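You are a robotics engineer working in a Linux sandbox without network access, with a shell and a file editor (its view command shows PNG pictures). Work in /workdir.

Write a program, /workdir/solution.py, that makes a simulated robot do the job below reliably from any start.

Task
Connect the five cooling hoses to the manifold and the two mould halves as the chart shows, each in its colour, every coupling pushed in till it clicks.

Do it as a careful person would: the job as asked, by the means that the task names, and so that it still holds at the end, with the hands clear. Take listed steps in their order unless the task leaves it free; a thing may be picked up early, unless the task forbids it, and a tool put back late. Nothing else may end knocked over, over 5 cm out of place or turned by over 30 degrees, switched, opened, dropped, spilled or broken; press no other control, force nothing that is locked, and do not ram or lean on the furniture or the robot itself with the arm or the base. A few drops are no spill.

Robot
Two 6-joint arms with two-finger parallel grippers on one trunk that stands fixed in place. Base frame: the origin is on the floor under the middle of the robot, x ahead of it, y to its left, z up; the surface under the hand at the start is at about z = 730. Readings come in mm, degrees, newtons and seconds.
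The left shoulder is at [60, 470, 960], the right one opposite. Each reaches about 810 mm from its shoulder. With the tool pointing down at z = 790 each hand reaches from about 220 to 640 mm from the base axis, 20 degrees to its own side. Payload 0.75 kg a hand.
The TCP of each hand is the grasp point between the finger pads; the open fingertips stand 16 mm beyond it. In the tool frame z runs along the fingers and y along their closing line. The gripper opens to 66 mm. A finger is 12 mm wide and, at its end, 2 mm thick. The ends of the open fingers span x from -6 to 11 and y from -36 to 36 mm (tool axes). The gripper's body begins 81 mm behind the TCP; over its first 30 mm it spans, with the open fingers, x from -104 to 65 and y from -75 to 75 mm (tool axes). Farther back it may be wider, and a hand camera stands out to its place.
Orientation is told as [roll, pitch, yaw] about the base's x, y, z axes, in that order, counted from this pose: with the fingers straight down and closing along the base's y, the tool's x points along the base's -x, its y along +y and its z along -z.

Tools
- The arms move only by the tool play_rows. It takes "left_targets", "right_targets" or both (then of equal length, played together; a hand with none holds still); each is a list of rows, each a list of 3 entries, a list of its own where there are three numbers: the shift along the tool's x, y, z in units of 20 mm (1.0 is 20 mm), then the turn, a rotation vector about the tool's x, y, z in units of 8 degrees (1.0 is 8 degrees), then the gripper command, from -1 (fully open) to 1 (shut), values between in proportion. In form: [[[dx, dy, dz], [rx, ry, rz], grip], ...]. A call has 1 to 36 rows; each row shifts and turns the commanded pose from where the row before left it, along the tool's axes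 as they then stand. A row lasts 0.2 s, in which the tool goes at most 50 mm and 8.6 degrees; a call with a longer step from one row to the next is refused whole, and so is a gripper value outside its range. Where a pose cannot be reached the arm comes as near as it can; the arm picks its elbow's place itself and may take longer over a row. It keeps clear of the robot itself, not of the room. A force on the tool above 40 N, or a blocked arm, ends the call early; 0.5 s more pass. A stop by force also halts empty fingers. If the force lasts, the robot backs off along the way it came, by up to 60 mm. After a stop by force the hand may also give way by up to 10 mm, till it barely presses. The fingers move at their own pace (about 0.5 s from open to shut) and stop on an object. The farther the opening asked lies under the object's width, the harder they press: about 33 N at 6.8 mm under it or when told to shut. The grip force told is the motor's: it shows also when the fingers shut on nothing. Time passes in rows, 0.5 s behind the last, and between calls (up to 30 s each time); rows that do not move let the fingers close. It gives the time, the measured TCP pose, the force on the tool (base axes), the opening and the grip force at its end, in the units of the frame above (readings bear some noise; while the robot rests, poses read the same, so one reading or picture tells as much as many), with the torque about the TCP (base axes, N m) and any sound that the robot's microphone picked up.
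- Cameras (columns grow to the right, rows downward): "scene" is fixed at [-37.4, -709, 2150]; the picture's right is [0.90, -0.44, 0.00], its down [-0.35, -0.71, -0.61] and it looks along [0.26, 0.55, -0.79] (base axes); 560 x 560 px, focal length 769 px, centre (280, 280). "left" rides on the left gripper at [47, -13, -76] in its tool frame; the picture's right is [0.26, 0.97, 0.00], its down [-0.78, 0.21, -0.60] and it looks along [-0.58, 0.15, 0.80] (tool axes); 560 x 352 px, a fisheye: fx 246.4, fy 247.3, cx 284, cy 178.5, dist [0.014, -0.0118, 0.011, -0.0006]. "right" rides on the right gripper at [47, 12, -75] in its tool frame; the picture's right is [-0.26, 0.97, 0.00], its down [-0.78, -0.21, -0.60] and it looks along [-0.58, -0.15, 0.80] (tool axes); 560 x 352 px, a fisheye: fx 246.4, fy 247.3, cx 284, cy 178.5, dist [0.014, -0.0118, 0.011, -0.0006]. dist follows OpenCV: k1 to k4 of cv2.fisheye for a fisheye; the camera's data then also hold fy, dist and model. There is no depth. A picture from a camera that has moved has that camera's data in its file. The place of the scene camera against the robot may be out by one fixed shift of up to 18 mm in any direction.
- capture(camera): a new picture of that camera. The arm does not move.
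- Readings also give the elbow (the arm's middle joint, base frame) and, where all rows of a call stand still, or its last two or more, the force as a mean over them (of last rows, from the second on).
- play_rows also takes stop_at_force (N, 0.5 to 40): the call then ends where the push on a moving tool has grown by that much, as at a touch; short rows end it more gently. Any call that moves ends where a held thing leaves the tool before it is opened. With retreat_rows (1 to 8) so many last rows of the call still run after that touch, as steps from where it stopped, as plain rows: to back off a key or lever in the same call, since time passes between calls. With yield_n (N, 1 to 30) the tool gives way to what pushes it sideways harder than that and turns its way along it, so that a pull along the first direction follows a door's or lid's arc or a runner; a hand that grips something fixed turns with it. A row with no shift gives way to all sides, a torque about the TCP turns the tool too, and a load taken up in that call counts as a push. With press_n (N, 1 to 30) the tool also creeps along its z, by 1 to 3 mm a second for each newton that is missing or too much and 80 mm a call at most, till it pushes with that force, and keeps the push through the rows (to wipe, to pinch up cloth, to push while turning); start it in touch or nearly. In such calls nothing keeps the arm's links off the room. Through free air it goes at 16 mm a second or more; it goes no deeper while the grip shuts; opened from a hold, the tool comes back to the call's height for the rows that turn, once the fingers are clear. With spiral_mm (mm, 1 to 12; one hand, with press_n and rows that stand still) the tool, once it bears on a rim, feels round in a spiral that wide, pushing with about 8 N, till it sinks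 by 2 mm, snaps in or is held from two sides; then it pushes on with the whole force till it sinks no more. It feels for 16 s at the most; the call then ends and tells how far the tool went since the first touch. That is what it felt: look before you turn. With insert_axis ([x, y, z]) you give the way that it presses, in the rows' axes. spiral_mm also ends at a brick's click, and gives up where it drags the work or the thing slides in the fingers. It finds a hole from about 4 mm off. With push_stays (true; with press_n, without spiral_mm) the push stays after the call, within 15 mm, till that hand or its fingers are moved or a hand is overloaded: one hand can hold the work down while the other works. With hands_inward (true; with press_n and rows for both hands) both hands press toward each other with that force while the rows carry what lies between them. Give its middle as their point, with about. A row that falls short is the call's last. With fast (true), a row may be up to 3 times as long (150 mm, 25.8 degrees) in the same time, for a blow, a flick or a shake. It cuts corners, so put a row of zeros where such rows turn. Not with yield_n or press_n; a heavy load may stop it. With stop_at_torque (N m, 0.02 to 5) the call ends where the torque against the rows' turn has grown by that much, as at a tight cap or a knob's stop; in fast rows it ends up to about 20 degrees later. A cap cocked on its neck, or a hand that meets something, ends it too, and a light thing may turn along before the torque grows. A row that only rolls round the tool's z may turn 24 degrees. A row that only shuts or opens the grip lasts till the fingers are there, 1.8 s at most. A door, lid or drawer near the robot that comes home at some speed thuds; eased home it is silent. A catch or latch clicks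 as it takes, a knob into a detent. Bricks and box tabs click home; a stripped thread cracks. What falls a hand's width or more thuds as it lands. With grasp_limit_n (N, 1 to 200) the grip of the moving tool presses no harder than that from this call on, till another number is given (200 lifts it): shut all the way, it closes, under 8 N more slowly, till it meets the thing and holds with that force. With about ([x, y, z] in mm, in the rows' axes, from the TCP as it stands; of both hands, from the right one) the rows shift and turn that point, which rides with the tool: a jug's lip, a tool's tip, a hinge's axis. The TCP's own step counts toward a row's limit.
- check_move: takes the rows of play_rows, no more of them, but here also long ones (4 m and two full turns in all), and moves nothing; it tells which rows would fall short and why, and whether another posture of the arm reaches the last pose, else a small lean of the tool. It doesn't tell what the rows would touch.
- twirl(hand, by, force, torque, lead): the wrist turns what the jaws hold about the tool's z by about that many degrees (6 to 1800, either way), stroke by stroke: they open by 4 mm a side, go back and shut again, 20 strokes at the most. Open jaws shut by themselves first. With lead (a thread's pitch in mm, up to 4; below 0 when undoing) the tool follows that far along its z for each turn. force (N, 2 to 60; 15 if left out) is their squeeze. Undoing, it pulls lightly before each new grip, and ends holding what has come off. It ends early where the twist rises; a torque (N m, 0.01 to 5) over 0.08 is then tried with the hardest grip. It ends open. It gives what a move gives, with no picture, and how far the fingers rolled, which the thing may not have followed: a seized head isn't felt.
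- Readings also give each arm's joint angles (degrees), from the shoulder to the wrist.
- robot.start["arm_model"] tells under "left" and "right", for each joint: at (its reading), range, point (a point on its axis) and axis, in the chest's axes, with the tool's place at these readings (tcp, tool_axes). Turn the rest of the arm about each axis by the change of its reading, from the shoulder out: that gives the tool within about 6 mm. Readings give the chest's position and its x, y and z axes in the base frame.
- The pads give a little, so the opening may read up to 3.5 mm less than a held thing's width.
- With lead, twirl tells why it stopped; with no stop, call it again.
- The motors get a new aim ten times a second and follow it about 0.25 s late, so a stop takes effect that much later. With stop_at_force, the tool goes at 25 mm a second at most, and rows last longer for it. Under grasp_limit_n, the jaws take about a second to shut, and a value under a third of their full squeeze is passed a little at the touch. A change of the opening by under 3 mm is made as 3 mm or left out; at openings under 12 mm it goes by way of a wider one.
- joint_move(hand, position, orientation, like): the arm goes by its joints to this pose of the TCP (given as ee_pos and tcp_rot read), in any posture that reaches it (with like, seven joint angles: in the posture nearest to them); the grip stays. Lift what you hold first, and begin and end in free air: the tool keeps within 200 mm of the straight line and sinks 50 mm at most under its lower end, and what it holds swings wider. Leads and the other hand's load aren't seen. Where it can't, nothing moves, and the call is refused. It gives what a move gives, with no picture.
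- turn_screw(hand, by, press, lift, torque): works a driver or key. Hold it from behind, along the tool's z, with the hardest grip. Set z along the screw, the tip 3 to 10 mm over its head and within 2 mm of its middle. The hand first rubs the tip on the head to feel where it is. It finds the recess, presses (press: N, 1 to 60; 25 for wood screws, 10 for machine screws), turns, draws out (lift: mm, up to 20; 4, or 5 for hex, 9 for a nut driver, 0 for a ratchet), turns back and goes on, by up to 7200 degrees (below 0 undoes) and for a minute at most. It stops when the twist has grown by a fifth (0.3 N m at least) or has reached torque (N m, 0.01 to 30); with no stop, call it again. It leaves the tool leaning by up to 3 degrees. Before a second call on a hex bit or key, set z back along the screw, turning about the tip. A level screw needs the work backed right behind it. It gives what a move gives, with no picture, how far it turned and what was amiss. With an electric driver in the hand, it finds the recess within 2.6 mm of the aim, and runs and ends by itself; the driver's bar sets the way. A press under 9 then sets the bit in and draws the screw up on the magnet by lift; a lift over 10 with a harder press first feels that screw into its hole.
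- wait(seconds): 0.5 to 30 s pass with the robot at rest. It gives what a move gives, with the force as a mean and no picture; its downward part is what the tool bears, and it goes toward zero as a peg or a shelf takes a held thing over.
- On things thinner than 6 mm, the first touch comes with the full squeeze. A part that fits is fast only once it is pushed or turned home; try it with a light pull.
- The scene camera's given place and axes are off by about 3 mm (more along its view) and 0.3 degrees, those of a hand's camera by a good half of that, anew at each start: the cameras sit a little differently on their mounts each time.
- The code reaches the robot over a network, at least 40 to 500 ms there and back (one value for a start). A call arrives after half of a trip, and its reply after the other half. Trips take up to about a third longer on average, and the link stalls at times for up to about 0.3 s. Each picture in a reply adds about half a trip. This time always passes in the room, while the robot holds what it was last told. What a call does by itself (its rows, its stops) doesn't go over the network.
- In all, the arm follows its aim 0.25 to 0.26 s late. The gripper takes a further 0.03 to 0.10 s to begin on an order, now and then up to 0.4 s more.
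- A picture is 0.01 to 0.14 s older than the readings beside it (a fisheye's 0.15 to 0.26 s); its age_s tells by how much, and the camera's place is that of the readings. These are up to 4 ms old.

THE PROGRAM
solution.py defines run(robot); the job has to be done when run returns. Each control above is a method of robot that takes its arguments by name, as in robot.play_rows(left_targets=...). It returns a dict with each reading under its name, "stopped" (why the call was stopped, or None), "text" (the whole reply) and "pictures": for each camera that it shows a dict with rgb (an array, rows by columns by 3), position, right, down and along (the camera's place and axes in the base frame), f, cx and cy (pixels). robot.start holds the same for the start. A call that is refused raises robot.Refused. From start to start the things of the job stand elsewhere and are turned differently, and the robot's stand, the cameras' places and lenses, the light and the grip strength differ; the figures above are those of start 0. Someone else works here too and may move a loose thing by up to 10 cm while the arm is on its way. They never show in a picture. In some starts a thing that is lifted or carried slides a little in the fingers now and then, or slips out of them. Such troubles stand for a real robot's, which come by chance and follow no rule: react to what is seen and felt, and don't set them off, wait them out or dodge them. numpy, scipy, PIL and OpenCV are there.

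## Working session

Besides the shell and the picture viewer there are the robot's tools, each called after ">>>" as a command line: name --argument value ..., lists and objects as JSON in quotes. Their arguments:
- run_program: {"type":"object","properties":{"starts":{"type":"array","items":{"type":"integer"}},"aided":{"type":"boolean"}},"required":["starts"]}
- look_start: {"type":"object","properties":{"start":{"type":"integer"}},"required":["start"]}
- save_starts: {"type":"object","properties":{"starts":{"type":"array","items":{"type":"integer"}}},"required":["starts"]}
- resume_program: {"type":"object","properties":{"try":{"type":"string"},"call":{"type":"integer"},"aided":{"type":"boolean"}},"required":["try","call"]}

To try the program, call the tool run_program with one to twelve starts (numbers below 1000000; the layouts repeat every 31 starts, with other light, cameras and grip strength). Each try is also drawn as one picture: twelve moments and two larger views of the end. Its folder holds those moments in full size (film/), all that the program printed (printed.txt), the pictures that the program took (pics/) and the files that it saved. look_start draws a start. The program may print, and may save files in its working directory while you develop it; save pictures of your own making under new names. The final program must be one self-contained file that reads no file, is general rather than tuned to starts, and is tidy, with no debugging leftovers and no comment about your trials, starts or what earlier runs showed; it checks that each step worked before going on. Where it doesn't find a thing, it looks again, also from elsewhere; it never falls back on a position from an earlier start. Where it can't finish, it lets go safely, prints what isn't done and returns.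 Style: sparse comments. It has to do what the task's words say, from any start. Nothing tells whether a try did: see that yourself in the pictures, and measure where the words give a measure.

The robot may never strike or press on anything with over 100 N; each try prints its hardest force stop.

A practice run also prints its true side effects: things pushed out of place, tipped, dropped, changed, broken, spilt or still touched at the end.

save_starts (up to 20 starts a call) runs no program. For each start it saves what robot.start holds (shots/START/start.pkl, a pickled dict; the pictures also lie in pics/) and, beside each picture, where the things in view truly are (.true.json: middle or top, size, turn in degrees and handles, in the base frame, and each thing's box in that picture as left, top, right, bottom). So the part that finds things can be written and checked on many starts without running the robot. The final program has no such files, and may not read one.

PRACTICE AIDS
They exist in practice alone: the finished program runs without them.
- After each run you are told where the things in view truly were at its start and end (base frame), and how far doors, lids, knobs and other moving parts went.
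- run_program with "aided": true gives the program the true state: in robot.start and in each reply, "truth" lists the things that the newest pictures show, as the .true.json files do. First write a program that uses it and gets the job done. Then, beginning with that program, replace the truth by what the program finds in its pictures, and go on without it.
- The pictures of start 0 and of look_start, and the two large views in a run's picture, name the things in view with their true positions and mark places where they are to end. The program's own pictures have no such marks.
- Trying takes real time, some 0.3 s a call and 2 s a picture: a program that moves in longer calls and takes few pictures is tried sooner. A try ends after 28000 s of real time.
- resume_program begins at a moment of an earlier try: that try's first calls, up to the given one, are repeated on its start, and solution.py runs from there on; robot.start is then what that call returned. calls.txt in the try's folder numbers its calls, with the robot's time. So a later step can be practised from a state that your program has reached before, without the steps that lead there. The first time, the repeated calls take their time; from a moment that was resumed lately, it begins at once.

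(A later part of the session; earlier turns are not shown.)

View /workdir/v/a.png

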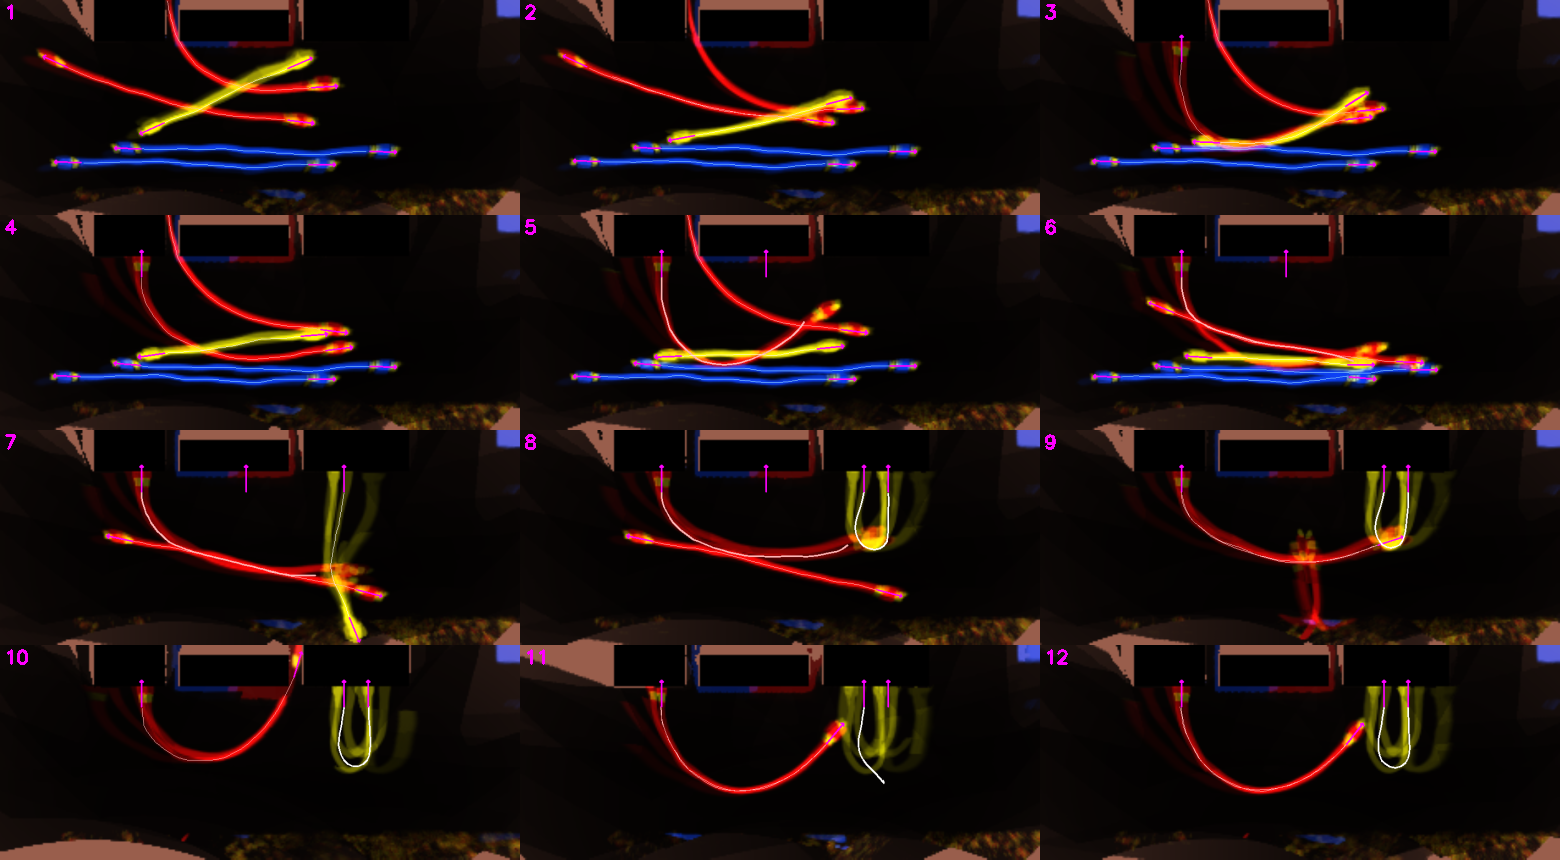

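```bash
cd /workdir && ls && wc -l src/*.py && cat src/a_geo.py src/h_job.py
```

```text
__pycache__
dev.py
ed.py
mk.sh
mkres.py
mont.py
old
pics
res.py
runs
sh.sh
shots
solution.py
src
st.py
start0
t1.py
t10.py
t11.py
t12.py
t2.py
t3.py
t4.py
t5.py
t6.py
t7.py
t8.py
t9.py
tops.py
v
  196 src/a_geo.py
  119 src/b_view.py
  127 src/c_cal.py
  153 src/d_arm.py
  271 src/e_see.py
  282 src/f_plan.py
  271 src/g_act.py
  184 src/h_job.py
   63 src/y_log.py
   34 src/z_e1.py
   23 src/z_e2.py
   31 src/z_e3.py
   36 src/z_e4.py
   12 src/z_h.py
   16 src/z_r2.py
    6 src/z_run.py
   15 src/z_t1.py
   25 src/z_t2.py
 1864 total
"""Connects the five cooling hoses of the cup mould as its chart shows.

Lengths are in mm. Unless told otherwise, places are in the mould's frame: the origin is on the
table under socket A, x runs into the sockets, y to the left along their row and z up.
"""
from contextlib import suppress
from dataclasses import dataclass, replace
from itertools import combinations, islice, product

import cv2
import numpy as np
from scipy import ndimage as ndi
from scipy.spatial import cKDTree
from scipy.spatial.transform import Rotation

SIDES = ('left', 'right')
AHEAD, LEFT, UP = np.eye(3)
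TOOL_DOWN = np.diag([-1., 1., -1.])
JOINTS = [0, 1, 3, 4, 5, 6]
TABLE_HEIGHT = 730.

CHART = (('blue', 'A', '1'), ('red', 'B', '3'), ('blue', '2', 'C'), ('red', '4', 'F'), ('yellow', 'D', 'E'))
COLOUR_AT = {socket: colour for colour, *sockets in CHART for socket in sockets}
COLOURS = ('red', 'blue', 'yellow')
BRASS = COLOURS.index('yellow')
HOSE_LENGTH = {'red': 420., 'blue': 420., 'yellow': 250.}
HOSE_RADIUS = 4.
SLEEVE_RADIUS = 8.
HALF_COUPLING = 24.
SEATED = 12.
LATCH_DEPTH = 14.

SOCKET_HEIGHT = 46.
RING_RADIUS = 10.
MOUTH = np.array([-1., 0., -1.1])
SOCKETS = {name: np.array([0., -along, SOCKET_HEIGHT])
           for name, along in zip('AB1234CDEF', (0, 44, 146, 190, 234, 278, 368, 412, 456, 500))}
SOCKET_PAINT = ['grey'] * 2 + ['blue'] * 2 + ['red'] * 2 + ['grey'] * 4
BLOCKS = (('grey', (1, -87, 0), (106, 43, 86)), ('blue', (1, -212, 0), (60, -113, 86)),
          ('red', (1, -311, 0), (60, -212, 86)), ('grey', (1, -530, 0), (106, -338, 86)),
          ('grey', (35, -500, 86), (100, -368, 122)))
KEEP_OUT = (((-300, -1000, 0), (300, -685, 55)), ((135, -700, 0), (300, 100, 400)))
ROBOT_STAND = (-500, -1000, 0), (175, 1000, 838)
TABLE_EDGE = -263.
TABLE_TOP = (-255, -660), (0, 165)
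LAY_DOWN = (-225, -600), (-60, 110)
TRAVEL_HEIGHT = 175.
CARRY_HEIGHT = 85.

# Poses of the left and the right hand: x, y, z, yaw, pitch, roll.
PARKED = {'left': np.array([-220, 110, 215, 0, 0, 0.]), 'right': np.array([-220, -800, 215, 0, 0, 0.])}
SURVEY_STOPS = np.array([[(-237, -125, 185, -20, 10, 10), (-238, -470, 185, 32, 27, 0)],
                         [(-96, -20, 185, -5, -25, -15), (-236, -378, 185, 0, 27, 5)],
                         [(-60, -105, 185, -10, 0, -18), (-95, -475, 185, -5, -25, 20)],
                         [(-238, -190, 185, -20, 20, 0), (-104, -570, 185, 20, -26, 0)]], float)
CHECK_STOPS = [(side, sockets, np.array([-5, y, 135, 0, 0, 0.]))
               for side, sockets, y in (('left', 'AB1', -60), ('left', '1234', -200), ('right', 'CDEF', -445))]

# Sections of a finger: tool z, half width along x, inner and outer face beyond the half opening.
FINGER = np.array([(20, 6, 0, 2), (0, 13, 1, 7), (-20, 19, 2, 15), (-35, 24, 3, 21),
                   (-50, 27, 4, 24), (-62, 22, 4, 24), (-77, 21, 4, 24)], float)
FINGER_TIP = FINGER[0, 0]
HELD_POINT = np.array([0., 0., 14.])


# ---------------------------------------------------------------- geometry

def norm(v):
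    return np.linalg.norm(v, axis=-1)


def unit(v):
    return v / (norm(v)[..., None] + 1e-12)


def cross(a, b):
    return np.stack([a[..., 1] * b[..., 2] - a[..., 2] * b[..., 1],
                     a[..., 2] * b[..., 0] - a[..., 0] * b[..., 2],
                     a[..., 0] * b[..., 1] - a[..., 1] * b[..., 0]], -1)


def rot(w):
    return cv2.Rodrigues(np.asarray(w, float))[0]


def rotvec(R):
    return Rotation.from_matrix(R).as_rotvec()


def heading(yaw, rise=0.):
    yaw, rise = np.broadcast_arrays(np.radians(yaw), np.radians(rise))
    return np.stack([np.cos(yaw) * np.cos(rise), np.sin(yaw) * np.cos(rise), np.sin(rise)], -1)


def yaw_of(v):
    return np.degrees(np.arctan2(v[..., 1], v[..., 0]))


def rise_of(v):
    return np.degrees(np.arcsin(np.clip(unit(v)[..., 2], -1, 1)))


def wrap(degrees):
    return (degrees + 180) % 360 - 180


def ramp(v, low, high):
    return np.clip((v - low) / (high - low), 0, 1)


def box_distance(points, low, high):
    outside = np.maximum(np.subtract(low, points), points - np.asarray(high))
    return norm(np.maximum(outside, 0)) + np.minimum(outside.max(-1), 0)


def block_distance(points):
    return np.min([box_distance(points, low, high) for _, low, high in BLOCKS], 0)


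def finger_points(opening, sections=FINGER):
    """Outline points in the tool frame, by finger and section."""
    return np.array([[[(x, side * (opening / 2 + y), z) for x in np.linspace(-half, half, 5) for y in (inner, outer)]
                      for z, half, inner, outer in sections] for side in (-1, 1)])


def tool_frame(pose):
    """The TCP's place and axes for a pose: x, y, z of the held point, then yaw, pitch and roll."""
    yaw, pitch, roll = np.radians(pose[3:])
    R = rot(UP * yaw) @ rot(AHEAD * roll) @ rot(-LEFT * pitch) @ TOOL_DOWN
    return pose[:3] - R @ HELD_POINT, R


def pose_of(p, R):
    yaw, roll, nod = Rotation.from_matrix(R @ TOOL_DOWN).as_euler('ZXY', degrees=True)
    return np.r_[p + R @ HELD_POINT, yaw, -nod, roll]


def moved(pose, shift):
    return pose + np.r_[shift, 0, 0, 0]


class Chain:
    """Kinematics of one arm in the base frame, from the robot's own description."""

    def __init__(self, model, chest):
        self.at = np.radians(np.array(model['at'])[JOINTS])
        self.limits = np.radians(np.array(model['range'])[JOINTS].T + [[4], [-4]])
        self.points = np.array(model['point'])[JOINTS] + chest
        self.axes = unit(np.array(model['axis'])[JOINTS])
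        self.p = np.array(model['tcp']) + chest
        self.R = Rotation.from_matrix(np.array(model['tool_axes']).T).as_matrix()
        self.shoulder, elbow, wrist = self.points[[1, 2, 4]]
        self.links = norm(elbow - self.shoulder), norm(wrist - elbow)
        self.wrist = (wrist - self.p) @ self.R
        self.arm_at = self._arm_angles(wrist - self.shoulder)
        basis = np.array([self.axes[3], self.axes[4], cross(self.axes[3], self.axes[4])]).T
        self.basis = Rotation.from_matrix(basis).as_matrix()
        self.wrist_at = np.arctan2(-self.axes[5] @ self.basis[:, 2], self.axes[5] @ self.basis[:, 0])

    def frames(self, q):
        R, t, axes, points = np.eye(3), np.zeros(3), [], []
        for a, c, turn in zip(self.axes, self.points, q - self.at):
            axes.append(R @ a)
            points.append(R @ c + t)
            Ri = rot(a * turn)
            t = t + R @ (c - Ri @ c)
            R = R @ Ri
        return R @ self.p + t, R @ self.R, np.array(axes), np.array(points)

    def fk(self, q):
        return self.frames(q)[:2]

    def _arm_angles(self, d):
        upper, fore = self.links
        reach = np.clip(norm(d), 100, upper + fore - 3)
        lift = np.arctan2(d[2], np.hypot(*d[:2])) + np.arccos((upper ** 2 + reach ** 2 - fore ** 2) / (2 * upper * reach))
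        bend = np.arccos((reach ** 2 - upper ** 2 - fore ** 2) / (2 * upper * fore))
        return np.array([np.arctan2(d[1], d[0]) * self.axes[0, 2], -lift, bend])

    def spare_reach(self, p, R):
        return sum(self.links) - norm(p + R @ self.wrist - self.shoulder)

    def ik(self, p, R, like=None):
        """Joints for a pose, or as near as the arm reaches, with the wrist nearest to like."""
        turns = self._arm_angles(p + R @ self.wrist - self.shoulder) - self.arm_at
        upper = rot(self.axes[0] * turns[0]) @ rot(self.axes[1] * (turns[1] + turns[2]))
        M = self.basis.T @ upper.T @ R @ self.R.T @ self.basis @ rot(LEFT * self.wrist_at)
        wrist = np.array([np.arctan2(M[1, 0], -M[2, 0]), np.arccos(np.clip(M[0, 0], -1, 1)), np.arctan2(M[0, 1], M[0, 2])])
        both = self.at[3:] + [wrist, wrist * [1, -1, 1] + [np.pi, 0, np.pi]] - LEFT * self.wrist_at
        near = np.zeros(3) if like is None else like[3:]
        both = near + (both - near + np.pi) % (2 * np.pi) - np.pi
        return np.r_[self.at[:3] + turns, both[np.abs(both - near)[:, 0].argmin()]]

    def within_limits(self, q):
        return bool(np.all((self.limits[0] <= q) & (q <= self.limits[1])))



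# ---------------------------------------------------------------- the job

class Job:
    ROUNDS = 45

    def __init__(self, robot):
        self.rig = Rig(robot)
        self.plugged = self.rig.plugged
        self.hoses, self.failures = [], []
        self.survey = None
        self.vain_rounds = 0
        self.pull_tested = set()

    def all_plugged(self):
        return len(self.plugged) == len(SOCKETS)

    def find_mould(self):
        """Looks for the manifold's rings from several places, then shows the sockets to both hands."""
        rig = self.rig
        left, right = rig.arms
        for x, y, pitch in ((350, 220, 5), (300, 100, 5), (400, 320, 5), (280, 200, 25), (420, 120, 20), (300, 380, 20), (400, 20, 10)):
            rig.swing({left: np.array([x, y, 210, 0, pitch, 0.]), right: np.array([330, -300, 210, 0, 5, 0.])})
            rig.look(left)
            if rig.calibration.found:
                self.tour(SURVEY_STOPS[::-1])
                return

    def tour(self, stops):
        views = []
        for arm in self.rig.arms:
            arm.grip = -1.
        for stop in stops:
            self.rig.swing(dict(zip(self.rig.arms, stop)))
            views += [self.rig.look(arm) for arm in self.rig.arms]
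        return views

    def look_round(self):
        """Surveys the table, from other places after rounds that brought nothing."""
        aside = (0, 0, 35, -35)[self.vain_rounds % 4]
        self.survey = Survey(self.tour(SURVEY_STOPS + aside * np.array([0, 1, 0, -.25, 0, 0])))
        self.hoses = [hose for colour in COLOURS for hose in self.survey.hoses(colour, self.plugged, self.hoses)]
        show(self)

    def sockets_for(self, hose):
        """The sockets for a hose's first and second end."""
        links = [sockets for colour, *sockets in CHART if colour == hose.colour]
        if hose.sockets():
            return next(link for a, b in links for link in ([a, b], [b, a]) if link[0] == hose.ends[0].socket)
        links = [sockets for sockets in links if not self.plugged & set(sockets)]
        mates = [other for other in self.hoses if other.colour == hose.colour and other is not hose and not other.sockets()]
        sockets = links[-any(other.line[:, 1].mean() > hose.line[:, 1].mean() for other in mates)]
        return sockets if hose.line[0, 1] > hose.line[-1, 1] else sockets[::-1]

    def sequel_cost(self, hose, which, socket, other_grasp):
        """How badly a hose will lie once one end is plugged: pushed into a bow, or with its other end under a loop."""
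        line = hose.line if which else hose.line[::-1]
        spare = HOSE_LENGTH[hose.colour] - 25 - norm(line[0] - SOCKETS[socket])
        drawn = int(np.clip(-spare / Survey.STRIDE, 0, len(line) - 5))
        if drawn < 2:
            return 5 * ramp(spare, 40, 200) + 4 * (other_grasp is None)
        axis = unit(line[drawn] - line[drawn + 2])
        end = line[drawn] + np.outer([0, 20, 40], axis)
        loops = hose_balls([other for other in self.hoses if other.sockets()])
        return 4 * ramp(np.min(norm(loops[:, None, :2] - end[:, :2]), initial=99), 30, 12)

    def try_plugging(self, hoses):
        """Plugs the end that is easiest to take, draws its hose out and leaves the fewest ends covered."""
        options = []
        for hose in hoses:
            sockets = self.sockets_for(hose)
            if hose.sockets() and not hose.sure:
                continue
            grasps = {n: plan_plugging(self.rig.arms, self.hoses, hose, end, sockets[n], self.failures)
                      for n, end in enumerate(hose.ends) if not end.socket}
            loop = finished_loop(hose.colour, sockets)
            covered = sum(ramp(norm(loop - end.centre[:2]).min(), 40, 20) for other in self.hoses if other is not hose for end in other.loose_ends())
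            cost = 2.5 * covered + 3 * (not hose.sure) + 6 * (len(hose.ends) < 2) + HOSE_LENGTH[hose.colour] / 22 - hose.line[:, 0].mean() / 40
            sequels = {n: 0 if hose.sockets() else self.sequel_cost(hose, n, sockets[n], grasps.get(1 - n)) for n in grasps}
            pr('  option', hose.colour, [(sockets[n], g and (g.arm.side, round(float(g.cost), 1)), round(float(sequels[n]), 1)) for n, g in grasps.items()], 'covers %.1f cost %.1f' % (covered, cost))
            options += [(cost + .4 * grasp.cost + sequels[n], grasp, sockets[n]) for n, grasp in grasps.items() if grasp]
        if options:
            _, grasp, socket = min(options, key=lambda option: option[0])
            pr('PLUG', grasp.colour, socket, grasp.arm.side, grasp.pose(), grasp.opening, tag('plug' + socket))
            self.failures.append(grasp)
            Plugging(self.rig, pick(self.rig, grasp), socket).run()
            self.failures.pop()
            self.pull_tested.clear()
            self.vain_rounds = 0
        return bool(options)

    def try_shifting(self, hoses):
        """Lays an end that is hidden, hemmed in or out of reach at a better place."""
        for hose in hoses:
            which = 1 if hose.sockets() or len(hose.ends) < 2 else int(hose.line[-1, 0] > hose.line[0, 0]) ^ self.vain_rounds // 3 % 2
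            plan = Shift(self.rig.arms, self.hoses, hose, which, self.sockets_for(hose)[which], self.failures).plan(self.survey)
            if plan:
                grasp, way = plan
                pr('SHIFT', hose.colour, which, grasp.arm.side, grasp.coupling is not None, grasp.pose(), grasp.opening, 'by', way[1], 'to', way[-1], tag('shift'))
                self.failures.append(grasp)
                pick(self.rig, grasp)
                carry(self.rig, grasp.arm, way[:-1])
                lower(self.rig, grasp.arm)
                grasp.arm.laden = False
                return True
        return False

    def step(self):
        """Finishes a hose that is begun and frees those caught behind the sockets' face, before it begins another."""
        self.vain_rounds += 1
        unfinished = [hose for hose in self.hoses if len(hose.sockets()) < 2]
        begun = [hose for hose in unfinished if hose.sockets()]
        urgent = begun + [hose for hose in unfinished if hose.line[:, 0].max() > 5] if self.vain_rounds % 5 else []
        return self.try_plugging(begun) or self.try_shifting(urgent) or self.try_plugging(unfinished) or self.try_shifting(unfinished)

    def look_at_seats(self):
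        """The plugged couplings that stand farther out than their neighbours or are not seen, and the sockets of the latter."""
        rig, proud, unseen = self.rig, {}, set(self.plugged)
        for side, sockets, pose in CHECK_STOPS:
            arm, sockets = rig.arms[SIDES.index(side)], self.plugged & set(sockets)
            if sockets:
                arm.grip = -1.
                rig.swing({arm: at_height(pose, TRAVEL_HEIGHT), rig.other(arm): PARKED[rig.other(arm).side]})
                rig.move(arm, pose, rest=2)
                view = rig.look(arm)
                fits = [SeatedFit([view], seated_in(socket), blur=.6).solve([5, 4, .5], [3, 1]) for socket in sorted(sockets)]
                pr('seats', *['%s %s %.2f' % (f.socket, f.centre - SOCKETS[f.socket], f.match) for f in fits])
                fits = [fit for fit in fits if fit.match > .3]
                usual = np.median([fit.centre[0] for fit in fits] + [-SEATED])
                unseen -= {fit.socket for fit in fits}
                proud.update({fit.socket: fit for fit in fits if fit.centre[0] < usual - 1.6})
        return [*proud.values(), *map(seated_in, sorted(unseen))], unseen

    def check_seats(self):
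        """Pushes doubtful couplings home again. Tells whether there were none."""
        doubtful, unseen = self.look_at_seats()
        doubtful = [coupling for coupling in doubtful if coupling.socket not in self.pull_tested]
        for coupling in doubtful:
            pr('RESEAT', coupling.socket, coupling.centre, tag('reseat'))
            if not reseat(self.rig, coupling):
                self.plugged -= unseen & {coupling.socket}
            elif not self.rig.clicked:
                self.pull_tested.add(coupling.socket)
            self.clear_hands()
        return not doubtful

    def clear_hands(self):
        """Lays down what a hand still holds, and lifts both hands clear."""
        for arm in self.rig.arms:
            if arm.laden:
                with suppress(Setback):
                    pose = arm.pose()
                    back = np.r_[min(pose[0], -110), pose[1:4], 20, 0]
                    self.rig.move(arm, moved(pose, (back[0] - pose[0]) / 3 * AHEAD), back, at_height(back, 30), pace=8, free=False)
                    lower(self.rig, arm)
            for _ in range(3):
                if arm.laden or arm.pose()[2] < TRAVEL_HEIGHT - 25:
                    with suppress(Setback):
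                        let_go(self.rig, arm)

    def work(self):
        """Works by rounds till all couplings are seen to be home, and tells whether they are."""
        troubled = False
        for _ in range(self.ROUNDS):
            try:
                if not self.rig.calibration.found:
                    self.find_mould()
                    continue
                if troubled or self.vain_rounds % 4 == 3 or self.all_plugged():
                    troubled = False
                    if self.check_seats() and self.all_plugged():
                        self.rig.swing({arm: PARKED[arm.side] for arm in self.rig.arms})
                        return True
                if not self.all_plugged():
                    tag('survey')
                    self.look_round()
                    self.step()
            except Setback as setback:
                print('Setback:', setback)
                pr('SETBACK', setback)
                troubled = any(arm.pose()[2] < CARRY_HEIGHT + 20 and arm.grip > 0 for arm in self.rig.arms)
            self.clear_hands()
        return False
```

```bash
cd /workdir && cat src/f_plan.py
```

```text
# ---------------------------------------------------------------- planning grasps

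def box_points(low, high, spacing=16):
    return np.array(list(product(*[np.linspace(a, b, int((b - a) / spacing) + 2) for a, b in zip(low, high)])))


FINE_FINGER = np.array([np.interp(np.arange(-FINGER_TIP, 78, 6), -FINGER[:, 0], column) for column in FINGER.T]).T
HAND_BODY = np.vstack([box_points((-24, -75, -79), (24, 75, -78)), box_points((-33, -75, -101), (33, 75, -100)),
                       box_points((42, -30, -95), (66, 30, -65)), box_points((-104, -35, -91), (-60, 35, -90))])


def hand_points(opening):
    return np.vstack([finger_points(opening, FINE_FINGER)[:, :, [0, 1, 4, 5, 8, 9]].reshape(-1, 3), HAND_BODY])


def room_clearance(arm, pose, points):
    """How far the hand's points keep from all that is fixed, less a margin that grows toward the wrist."""
    p, R = tool_frame(pose)
    places = points @ R.T + p
    distances = [block_distance(places), box_distance(arm.calibration.to_base(places, R)[0], *ROBOT_STAND)]
    distances += [box_distance(places, *box) for box in KEEP_OUT]
    return (np.min(distances, 0) - .05 * norm(points - HELD_POINT)).min()


def feasible(arm, poses, opening):
    """Whether the hand can follow the poses without a limit, a wrist flip or a knock."""
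    if min(map(arm.spare_reach, poses)) < 10:
        return False
    q = arm.joints(poses[0])
    path = np.array([q] + arm.path(poses[1:], poses[0], q))
    if not all(map(arm.chain.within_limits, path)) or np.abs(np.diff(path, axis=0)).max() > np.radians(30):
        return False
    points = hand_points(opening)
    return all(arm.spare_reach(pose) > 10 and room_clearance(arm, pose, points) > 1
               for a, b in zip(poses, poses[1:]) for pose in np.linspace(a, b, 4))


def backed_off(pose, distance):
    return moved(pose, -distance * tool_frame(pose)[1][:, 2])


def at_height(pose, height):
    return np.r_[pose[:2], height, pose[3:]]


def hose_balls(hoses, held=None, around=None):
    """Middles and radii of balls that fill the hoses, but for the stretch of one that is to be grasped."""
    balls = [np.zeros((0, 4))]
    for hose in hoses:
        line = ndi.zoom(hose.line, (3, 1), order=1)
        own = [np.c_[line, np.full(len(line), HOSE_RADIUS)]]
        own += [np.c_[end.at(np.arange(-20, 21, 5)), [5, 5, 7, 8, 8, 8, 7, 4, 4]] for end in hose.ends]
        own = np.vstack(own)
        balls.append(own[norm(own[:, :3] - around) > 40] if hose is held else own)
    return np.vstack(balls)


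def ball_clearance(pose, opening, balls):
    """How far the balls keep from the space that the finger ends sweep."""
    p, R = tool_frame(pose)
    x, y, z = ((balls[:, :3] - p) @ R).T
    outside = np.c_[np.abs(x) - 6 - .3 * np.clip(FINGER_TIP - z, 0, 40), np.abs(y) - opening / 2 - 2, z - FINGER_TIP]
    return np.min(norm(np.maximum(outside, 0)) + np.minimum(outside.max(1), 0) - balls[:, 3], initial=30)


def headroom(pose, coupling, balls):
    """How far the balls over a coupling keep from the space that it sweeps when the hand backs off."""
    p, R = tool_frame(pose)
    balls = balls[balls[:, 2] > coupling.centre[2] + 6]
    ends = np.sort((coupling.at([-HALF_COUPLING, HALF_COUPLING]) - p) @ R[:, 0])
    return np.min(box_distance((balls[:, :3] - p) @ R[:, :2], (ends[0], -7), (ends[1], 7)) - balls[:, 3], initial=30)


@dataclass(eq=False)
class Grasp:
    """A way to take a coupling or, with no coupling given, a stretch of hose."""
    arm: Arm
    colour: str
    middle: np.ndarray
    axis: np.ndarray
    pitch: float
    roll: float
    opening: float
    coupling: Coupling = None
    cost: float = 0.
    turns: int = 0
    draw: np.ndarray = None

    @property
    def radius(self):
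        return SLEEVE_RADIUS if self.coupling else HOSE_RADIUS

    @property
    def grounded(self):
        return self.middle[2] < SLEEVE_RADIUS + 5 and self.middle[0] > TABLE_EDGE

    def pose(self):
        """The pose in which the shut fingers just reach what the thing lies on."""
        pose = np.r_[self.middle, yaw_of(self.axis) + 360 * self.turns, self.pitch + rise_of(self.axis), self.roll]
        p, R = tool_frame(pose)
        lowest = (finger_points(2 * self.radius, FINGER[:1]) @ R[2] + p[2]).min()
        floor = 0 if self.grounded and not self.coupling else self.middle[2] - SLEEVE_RADIUS
        return backed_off(pose, (floor - lowest) / -R[2, 2])

    def way_in(self):
        pose = self.pose()
        return [at_height(backed_off(pose, 55), TRAVEL_HEIGHT), backed_off(pose, 55), pose]

    def way_out(self):
        pose = self.pose()
        lifted = backed_off(pose, 55)
        return [lifted, np.r_[min(lifted[0], -85), lifted[1], max(CARRY_HEIGHT, lifted[2]), pose[3], self.pitch, 0]]

    def moved_to(self, coupling):
        way = np.sign(self.axis @ self.coupling.axis)
        grasp = replace(self, middle=coupling.at((self.middle - self.coupling.centre) @ self.coupling.axis),
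                        axis=way * coupling.axis, coupling=coupling)
        return grasp.turned_near(self.pose()[3])

    def turned_near(self, yaw):
        return replace(self, turns=round((yaw - yaw_of(self.axis)) / 360))


def rated_grasps(arms, colour, middle, axis, coupling, balls, pitches, rolls, failures):
    """Grasps at one place that keep clear of the room and the other hoses, each with a cost."""
    balls = balls[norm(balls[:, :3] - middle) < 90]
    for pitch, roll in product(pitches, rolls) if arms else ():
        grasp = Grasp(arms[0], colour, middle, axis, pitch, roll, 0, coupling)
        pose, rated = grasp.pose(), []
        above = headroom(pose, coupling, balls) if coupling else np.inf
        for play in (7, 4.5, 2.5) if above > 1 else ():
            opening = 2 * (grasp.radius + play)
            hoses = ball_clearance(pose, opening, balls)
            room = room_clearance(arms[0], pose, hand_points(opening)) if hoses > -2 else 0
            if room > 1:
                rated.append((8 / play + 6 * ramp(hoses, 5, -2) ** 2 + 4 * ramp(room, 7, 1) ** 2, opening))
        for arm in arms if rated else ():
            cost, opening = min(rated)
            cost += (roll / 11) ** 2 + 4 * ramp(above, 9, 1) + 3 * ramp(arm.spare_reach(pose), 70, 10)
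            cost += sum(2 + 2 * (old.arm is arm) + (old.roll == roll) for old in failures if norm(old.middle - middle) < 20)
            if arm.spare_reach(pose) > 10:
                yield replace(grasp, arm=arm, opening=opening, cost=cost)


def plugging_pose(arm, socket, pitch):
    """The pose at a socket, rolled about its axis to spare the arm's reach and keep the wrist bent, and its cost."""
    def strain(pose):
        q = arm.joints(moved(pose, -30 * AHEAD))
        return (8 * ramp(arm.spare_reach(pose), 120, 10) ** 2 + 3 * ramp(np.degrees(abs(q[4])), 20, 0)
                + 3 * ramp(arm.hardest_push(q), 27, 20) + (pose[5] / 25) ** 2)
    pose = min((np.r_[SOCKETS[socket] - 17 * AHEAD, 0, pitch, roll] for roll in range(-32, 33, 8)), key=strain)
    return pose, strain(pose)


def way_to_socket(grasp, socket):
    """Poses from the grasp to the socket. The hand turns early, so that the hose bows away from the mould."""
    way = grasp.way_out()
    seated = plugging_pose(grasp.arm, socket, grasp.pitch)[0]
    front = at_height(moved(seated, -55 * AHEAD), CARRY_HEIGHT)
    if grasp.draw is not None:
        way.append(np.r_[grasp.draw, way[-1][2:]])
    return way + [way[-1] + (front - way[-1]) * [.4, .4, .4, .65, .4, .4], front, seated]


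def draw_from_edge(hose, end, socket):
    """Where to draw an end first, if the other one would else be swept over the table's edge."""
    far = hose.line[-1 if end is hose.ends[0] else 0]
    if hose.sockets() or far[0] > TABLE_EDGE + 45:
        return None
    taut = max(norm(far - SOCKETS[socket]) + 20, HOSE_LENGTH[hose.colour] + 30) + 30
    aside = np.sign(end.centre[1] - far[1]) * np.sqrt(taut ** 2 - (far[0] + 100) ** 2)
    return np.array([-100, np.clip(far[1] + aside, TABLE_TOP[0][1], TABLE_TOP[1][1])])


def plan_plugging(arms, hoses, hose, end, socket, failures):
    """The best grasp with which a coupling can be carried into a socket, or None."""
    balls = hose_balls(hoses, hose, end.centre)
    first = hose.ends[0].socket
    usual_yaw = 70 * np.sign(SOCKETS[socket][1] - SOCKETS[first][1]) if first else 0
    pitches, rolls, grasps = (20, 26, 33), (0, 7, -7, 14, -14, 20, -20), []
    strains = {(arm, pitch): plugging_pose(arm, socket, pitch) for arm in arms for pitch in pitches}
    able = [arm for arm in arms if arm.spare_reach(strains[arm, pitches[-1]][0]) > 15]
    for along in (-4, -8, 0):
        for grasp in rated_grasps(able, end.colour, end.at(along), end.axis, end, balls, pitches, rolls, failures):
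            grasp.cost += abs(along + 4) / 3 + (grasp.pitch - 20) / 5 + strains[grasp.arm, grasp.pitch][1]
            if grasp.cost < 18:
                grasps.append(grasp.turned_near(usual_yaw))
    for grasp in sorted(grasps, key=lambda grasp: grasp.cost)[:40]:
        if feasible(grasp.arm, grasp.way_in() + way_to_socket(grasp, socket), 16):
            drawing = replace(grasp, draw=draw_from_edge(hose, end, socket))
            return drawing if feasible(grasp.arm, way_to_socket(drawing, socket), 16) else grasp
    return None


def finished_loop(colour, sockets):
    """Roughly where a hose runs once both its ends are plugged, seen from above."""
    a, b = (SOCKETS[socket][:2] - [SEATED + HALF_COUPLING, 0] for socket in sockets)
    depth, bulge = .52 * HOSE_LENGTH[colour], unit(a - b) * (230 - norm(a - b)) / 3
    t = np.linspace(0, 1, 50)[:, None]
    return a * (1 - t) ** 2 * (1 + 2 * t) + b * t ** 2 * (3 - 2 * t) + 3 * t * (1 - t) * ((1 - 2 * t) * bulge - [depth, 0])


class Shift:
    """Plans how to lay an end of a hose where it lies clear and can be plugged from."""

    def __init__(self, arms, hoses, hose, which, socket, failures):
        self.arms, self.hoses, self.hose, self.socket, self.failures = arms, hoses, hose, socket, failures
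        self.line = hose.line[::-1] if which else hose.line
        self.end = hose.ends[which] if which < len(hose.ends) else None
        self.tethered = bool(hose.sockets())

    def grasps(self, survey):
        """Grasps on the coupling or on the hose behind it, each with the way and the distance to the coupling."""
        line, colour = self.line, self.hose.colour
        seen = survey.at(COLOURS.index(colour), line.copy()) > .6
        places = [(self.end.at(-4), self.end.axis, 4, self.end)] if self.end else []
        places += [(line[n], unit(line[n - 2] - line[n + 2]), HALF_COUPLING + n * Survey.STRIDE, None)
                   for n in range(2, len(line) - 8, 2) if seen[n - 1:n + 2].all()][:9]
        options = []
        for (middle, toward, ahead, coupling), way in product(places, (1, -1)):
            balls = hose_balls(self.hoses, self.hose, middle)
            grasps = list(rated_grasps(self.arms, colour, middle, way * toward, coupling, balls, (0, 20), (0, 13, -13, 26, -26), self.failures))
            for grasp in sorted(grasps, key=lambda grasp: grasp.cost)[:4]:
                options.append((grasp.cost + ahead / 25, grasp.turned_near(0), toward, ahead))
        return [option[1:] for option in sorted(options, key=lambda option: option[0])]

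    def places(self, grasp, toward, ahead, drawn):
        """Where the grasped point may go and by how much it turns, the best first."""
        options = np.mgrid[-240:-50:15, -640:140:15, -120:121:15].reshape(3, -1).T.astype(float)
        points, turns = options[:, :2], options[:, 2]
        axes = heading(yaw_of(toward) + turns)[:, :2]
        centres = points + ahead * axes
        now, far = grasp.middle[:2], self.line[-1, :2]
        chords, length = norm(far - points), HOSE_LENGTH[self.hose.colour] + HALF_COUPLING - ahead
        pushed = np.maximum(norm(far - now) - chords, 0)
        bend_now, bends = wrap(yaw_of(toward) - yaw_of(now - far)), wrap(yaw_of(axes) - yaw_of(points - far))
        others = cKDTree(hose_balls([hose for hose in self.hoses if hose is not self.hose])[:, :2])
        room = np.min([others.query(centres + along * axes)[0] for along in (-20, 0, 20)], 0)
        forward = np.maximum(((points - drawn[:2]) * axes).sum(1), 0)
        costs = (norm(points - drawn[:2]) / 50 + np.abs(turns) / 40 + (pushed / 60) ** 2 + forward * ahead / 3000
                 + np.abs(centres[:, 1] - SOCKETS[self.socket][1]) / 300
                 + ((bends - bends.clip(*sorted((0, bend_now)))) / 25) ** 2
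                 + 9 * ramp(room, 30 + ahead / 8, 6) ** 2 + 2 * ramp(others.query(points)[0], 22, 6))
        for place in [now + ahead * toward[:2]] + [old.middle[:2] for old in self.failures]:
            costs += 5 * ramp(norm(centres - place), 45, 20)
        if self.tethered:
            costs += 10 * np.maximum(chords - max(length - 25, norm(far - now)), 0)
        else:
            slid = far + pushed[:, None] * unit(far - self.line[-4, :2])
            costs += np.maximum(box_distance(slid, *TABLE_TOP) - max(box_distance(far, *TABLE_TOP), 0), 0) / 4
        costs += np.maximum(box_distance(centres, *LAY_DOWN), 0)
        return options[np.argsort(costs)[:min(250, np.sum(costs < 25))]]

    def can_plug(self, end):
        def can(arm, turn):
            grasp = Grasp(arm, end.colour, end.centre, heading(yaw_of(end.axis) + turn), 26, 0, 16, end).turned_near(0)
            return arm.spare_reach(grasp.pose()) > 30 and feasible(arm, grasp.way_in() + way_to_socket(grasp, self.socket), 16)
        return any(can(arm, -15) and can(arm, 15) for arm in self.arms)

    def way_back(self, grasp, toward, ahead):
        """Poses that lift the end and draw it back along its hose, out from where it lies."""
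        lifted, high = grasp.way_out()
        drawn = moved(high, -heading(yaw_of(toward)) * np.clip(ahead - 30, 0, 130 if self.line[:, 0].max() > 0 else 40))
        drawn[:2] = drawn[:2].clip(np.add(TABLE_TOP[0], 15), np.subtract(TABLE_TOP[1], (70, 15)))
        return [lifted, drawn]

    def plan(self, survey):
        """A grasp and the poses to follow with it, or None."""
        grasps = (option for option in self.grasps(survey) if feasible(option[0].arm, option[0].way_in(), option[0].opening))
        second_best = None
        for grasp, toward, ahead in islice(grasps, 6):
            lifted, drawn = self.way_back(grasp, toward, ahead)
            for place in self.places(grasp, toward, ahead, drawn):
                axis = heading(yaw_of(toward) + place[2])
                useful = self.can_plug(Coupling(grasp.colour, np.r_[place[:2], SLEEVE_RADIUS] + ahead * axis, axis))
                over = np.r_[place[:2], drawn[2], drawn[3] + place[2], drawn[4:]]
                way = [lifted, drawn, over, at_height(over, 30)]
                if (useful or not second_best) and feasible(grasp.arm, grasp.way_in() + way, 16):
                    second_best = grasp, way
                    if useful:
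                        return grasp, way
        return second_best
```

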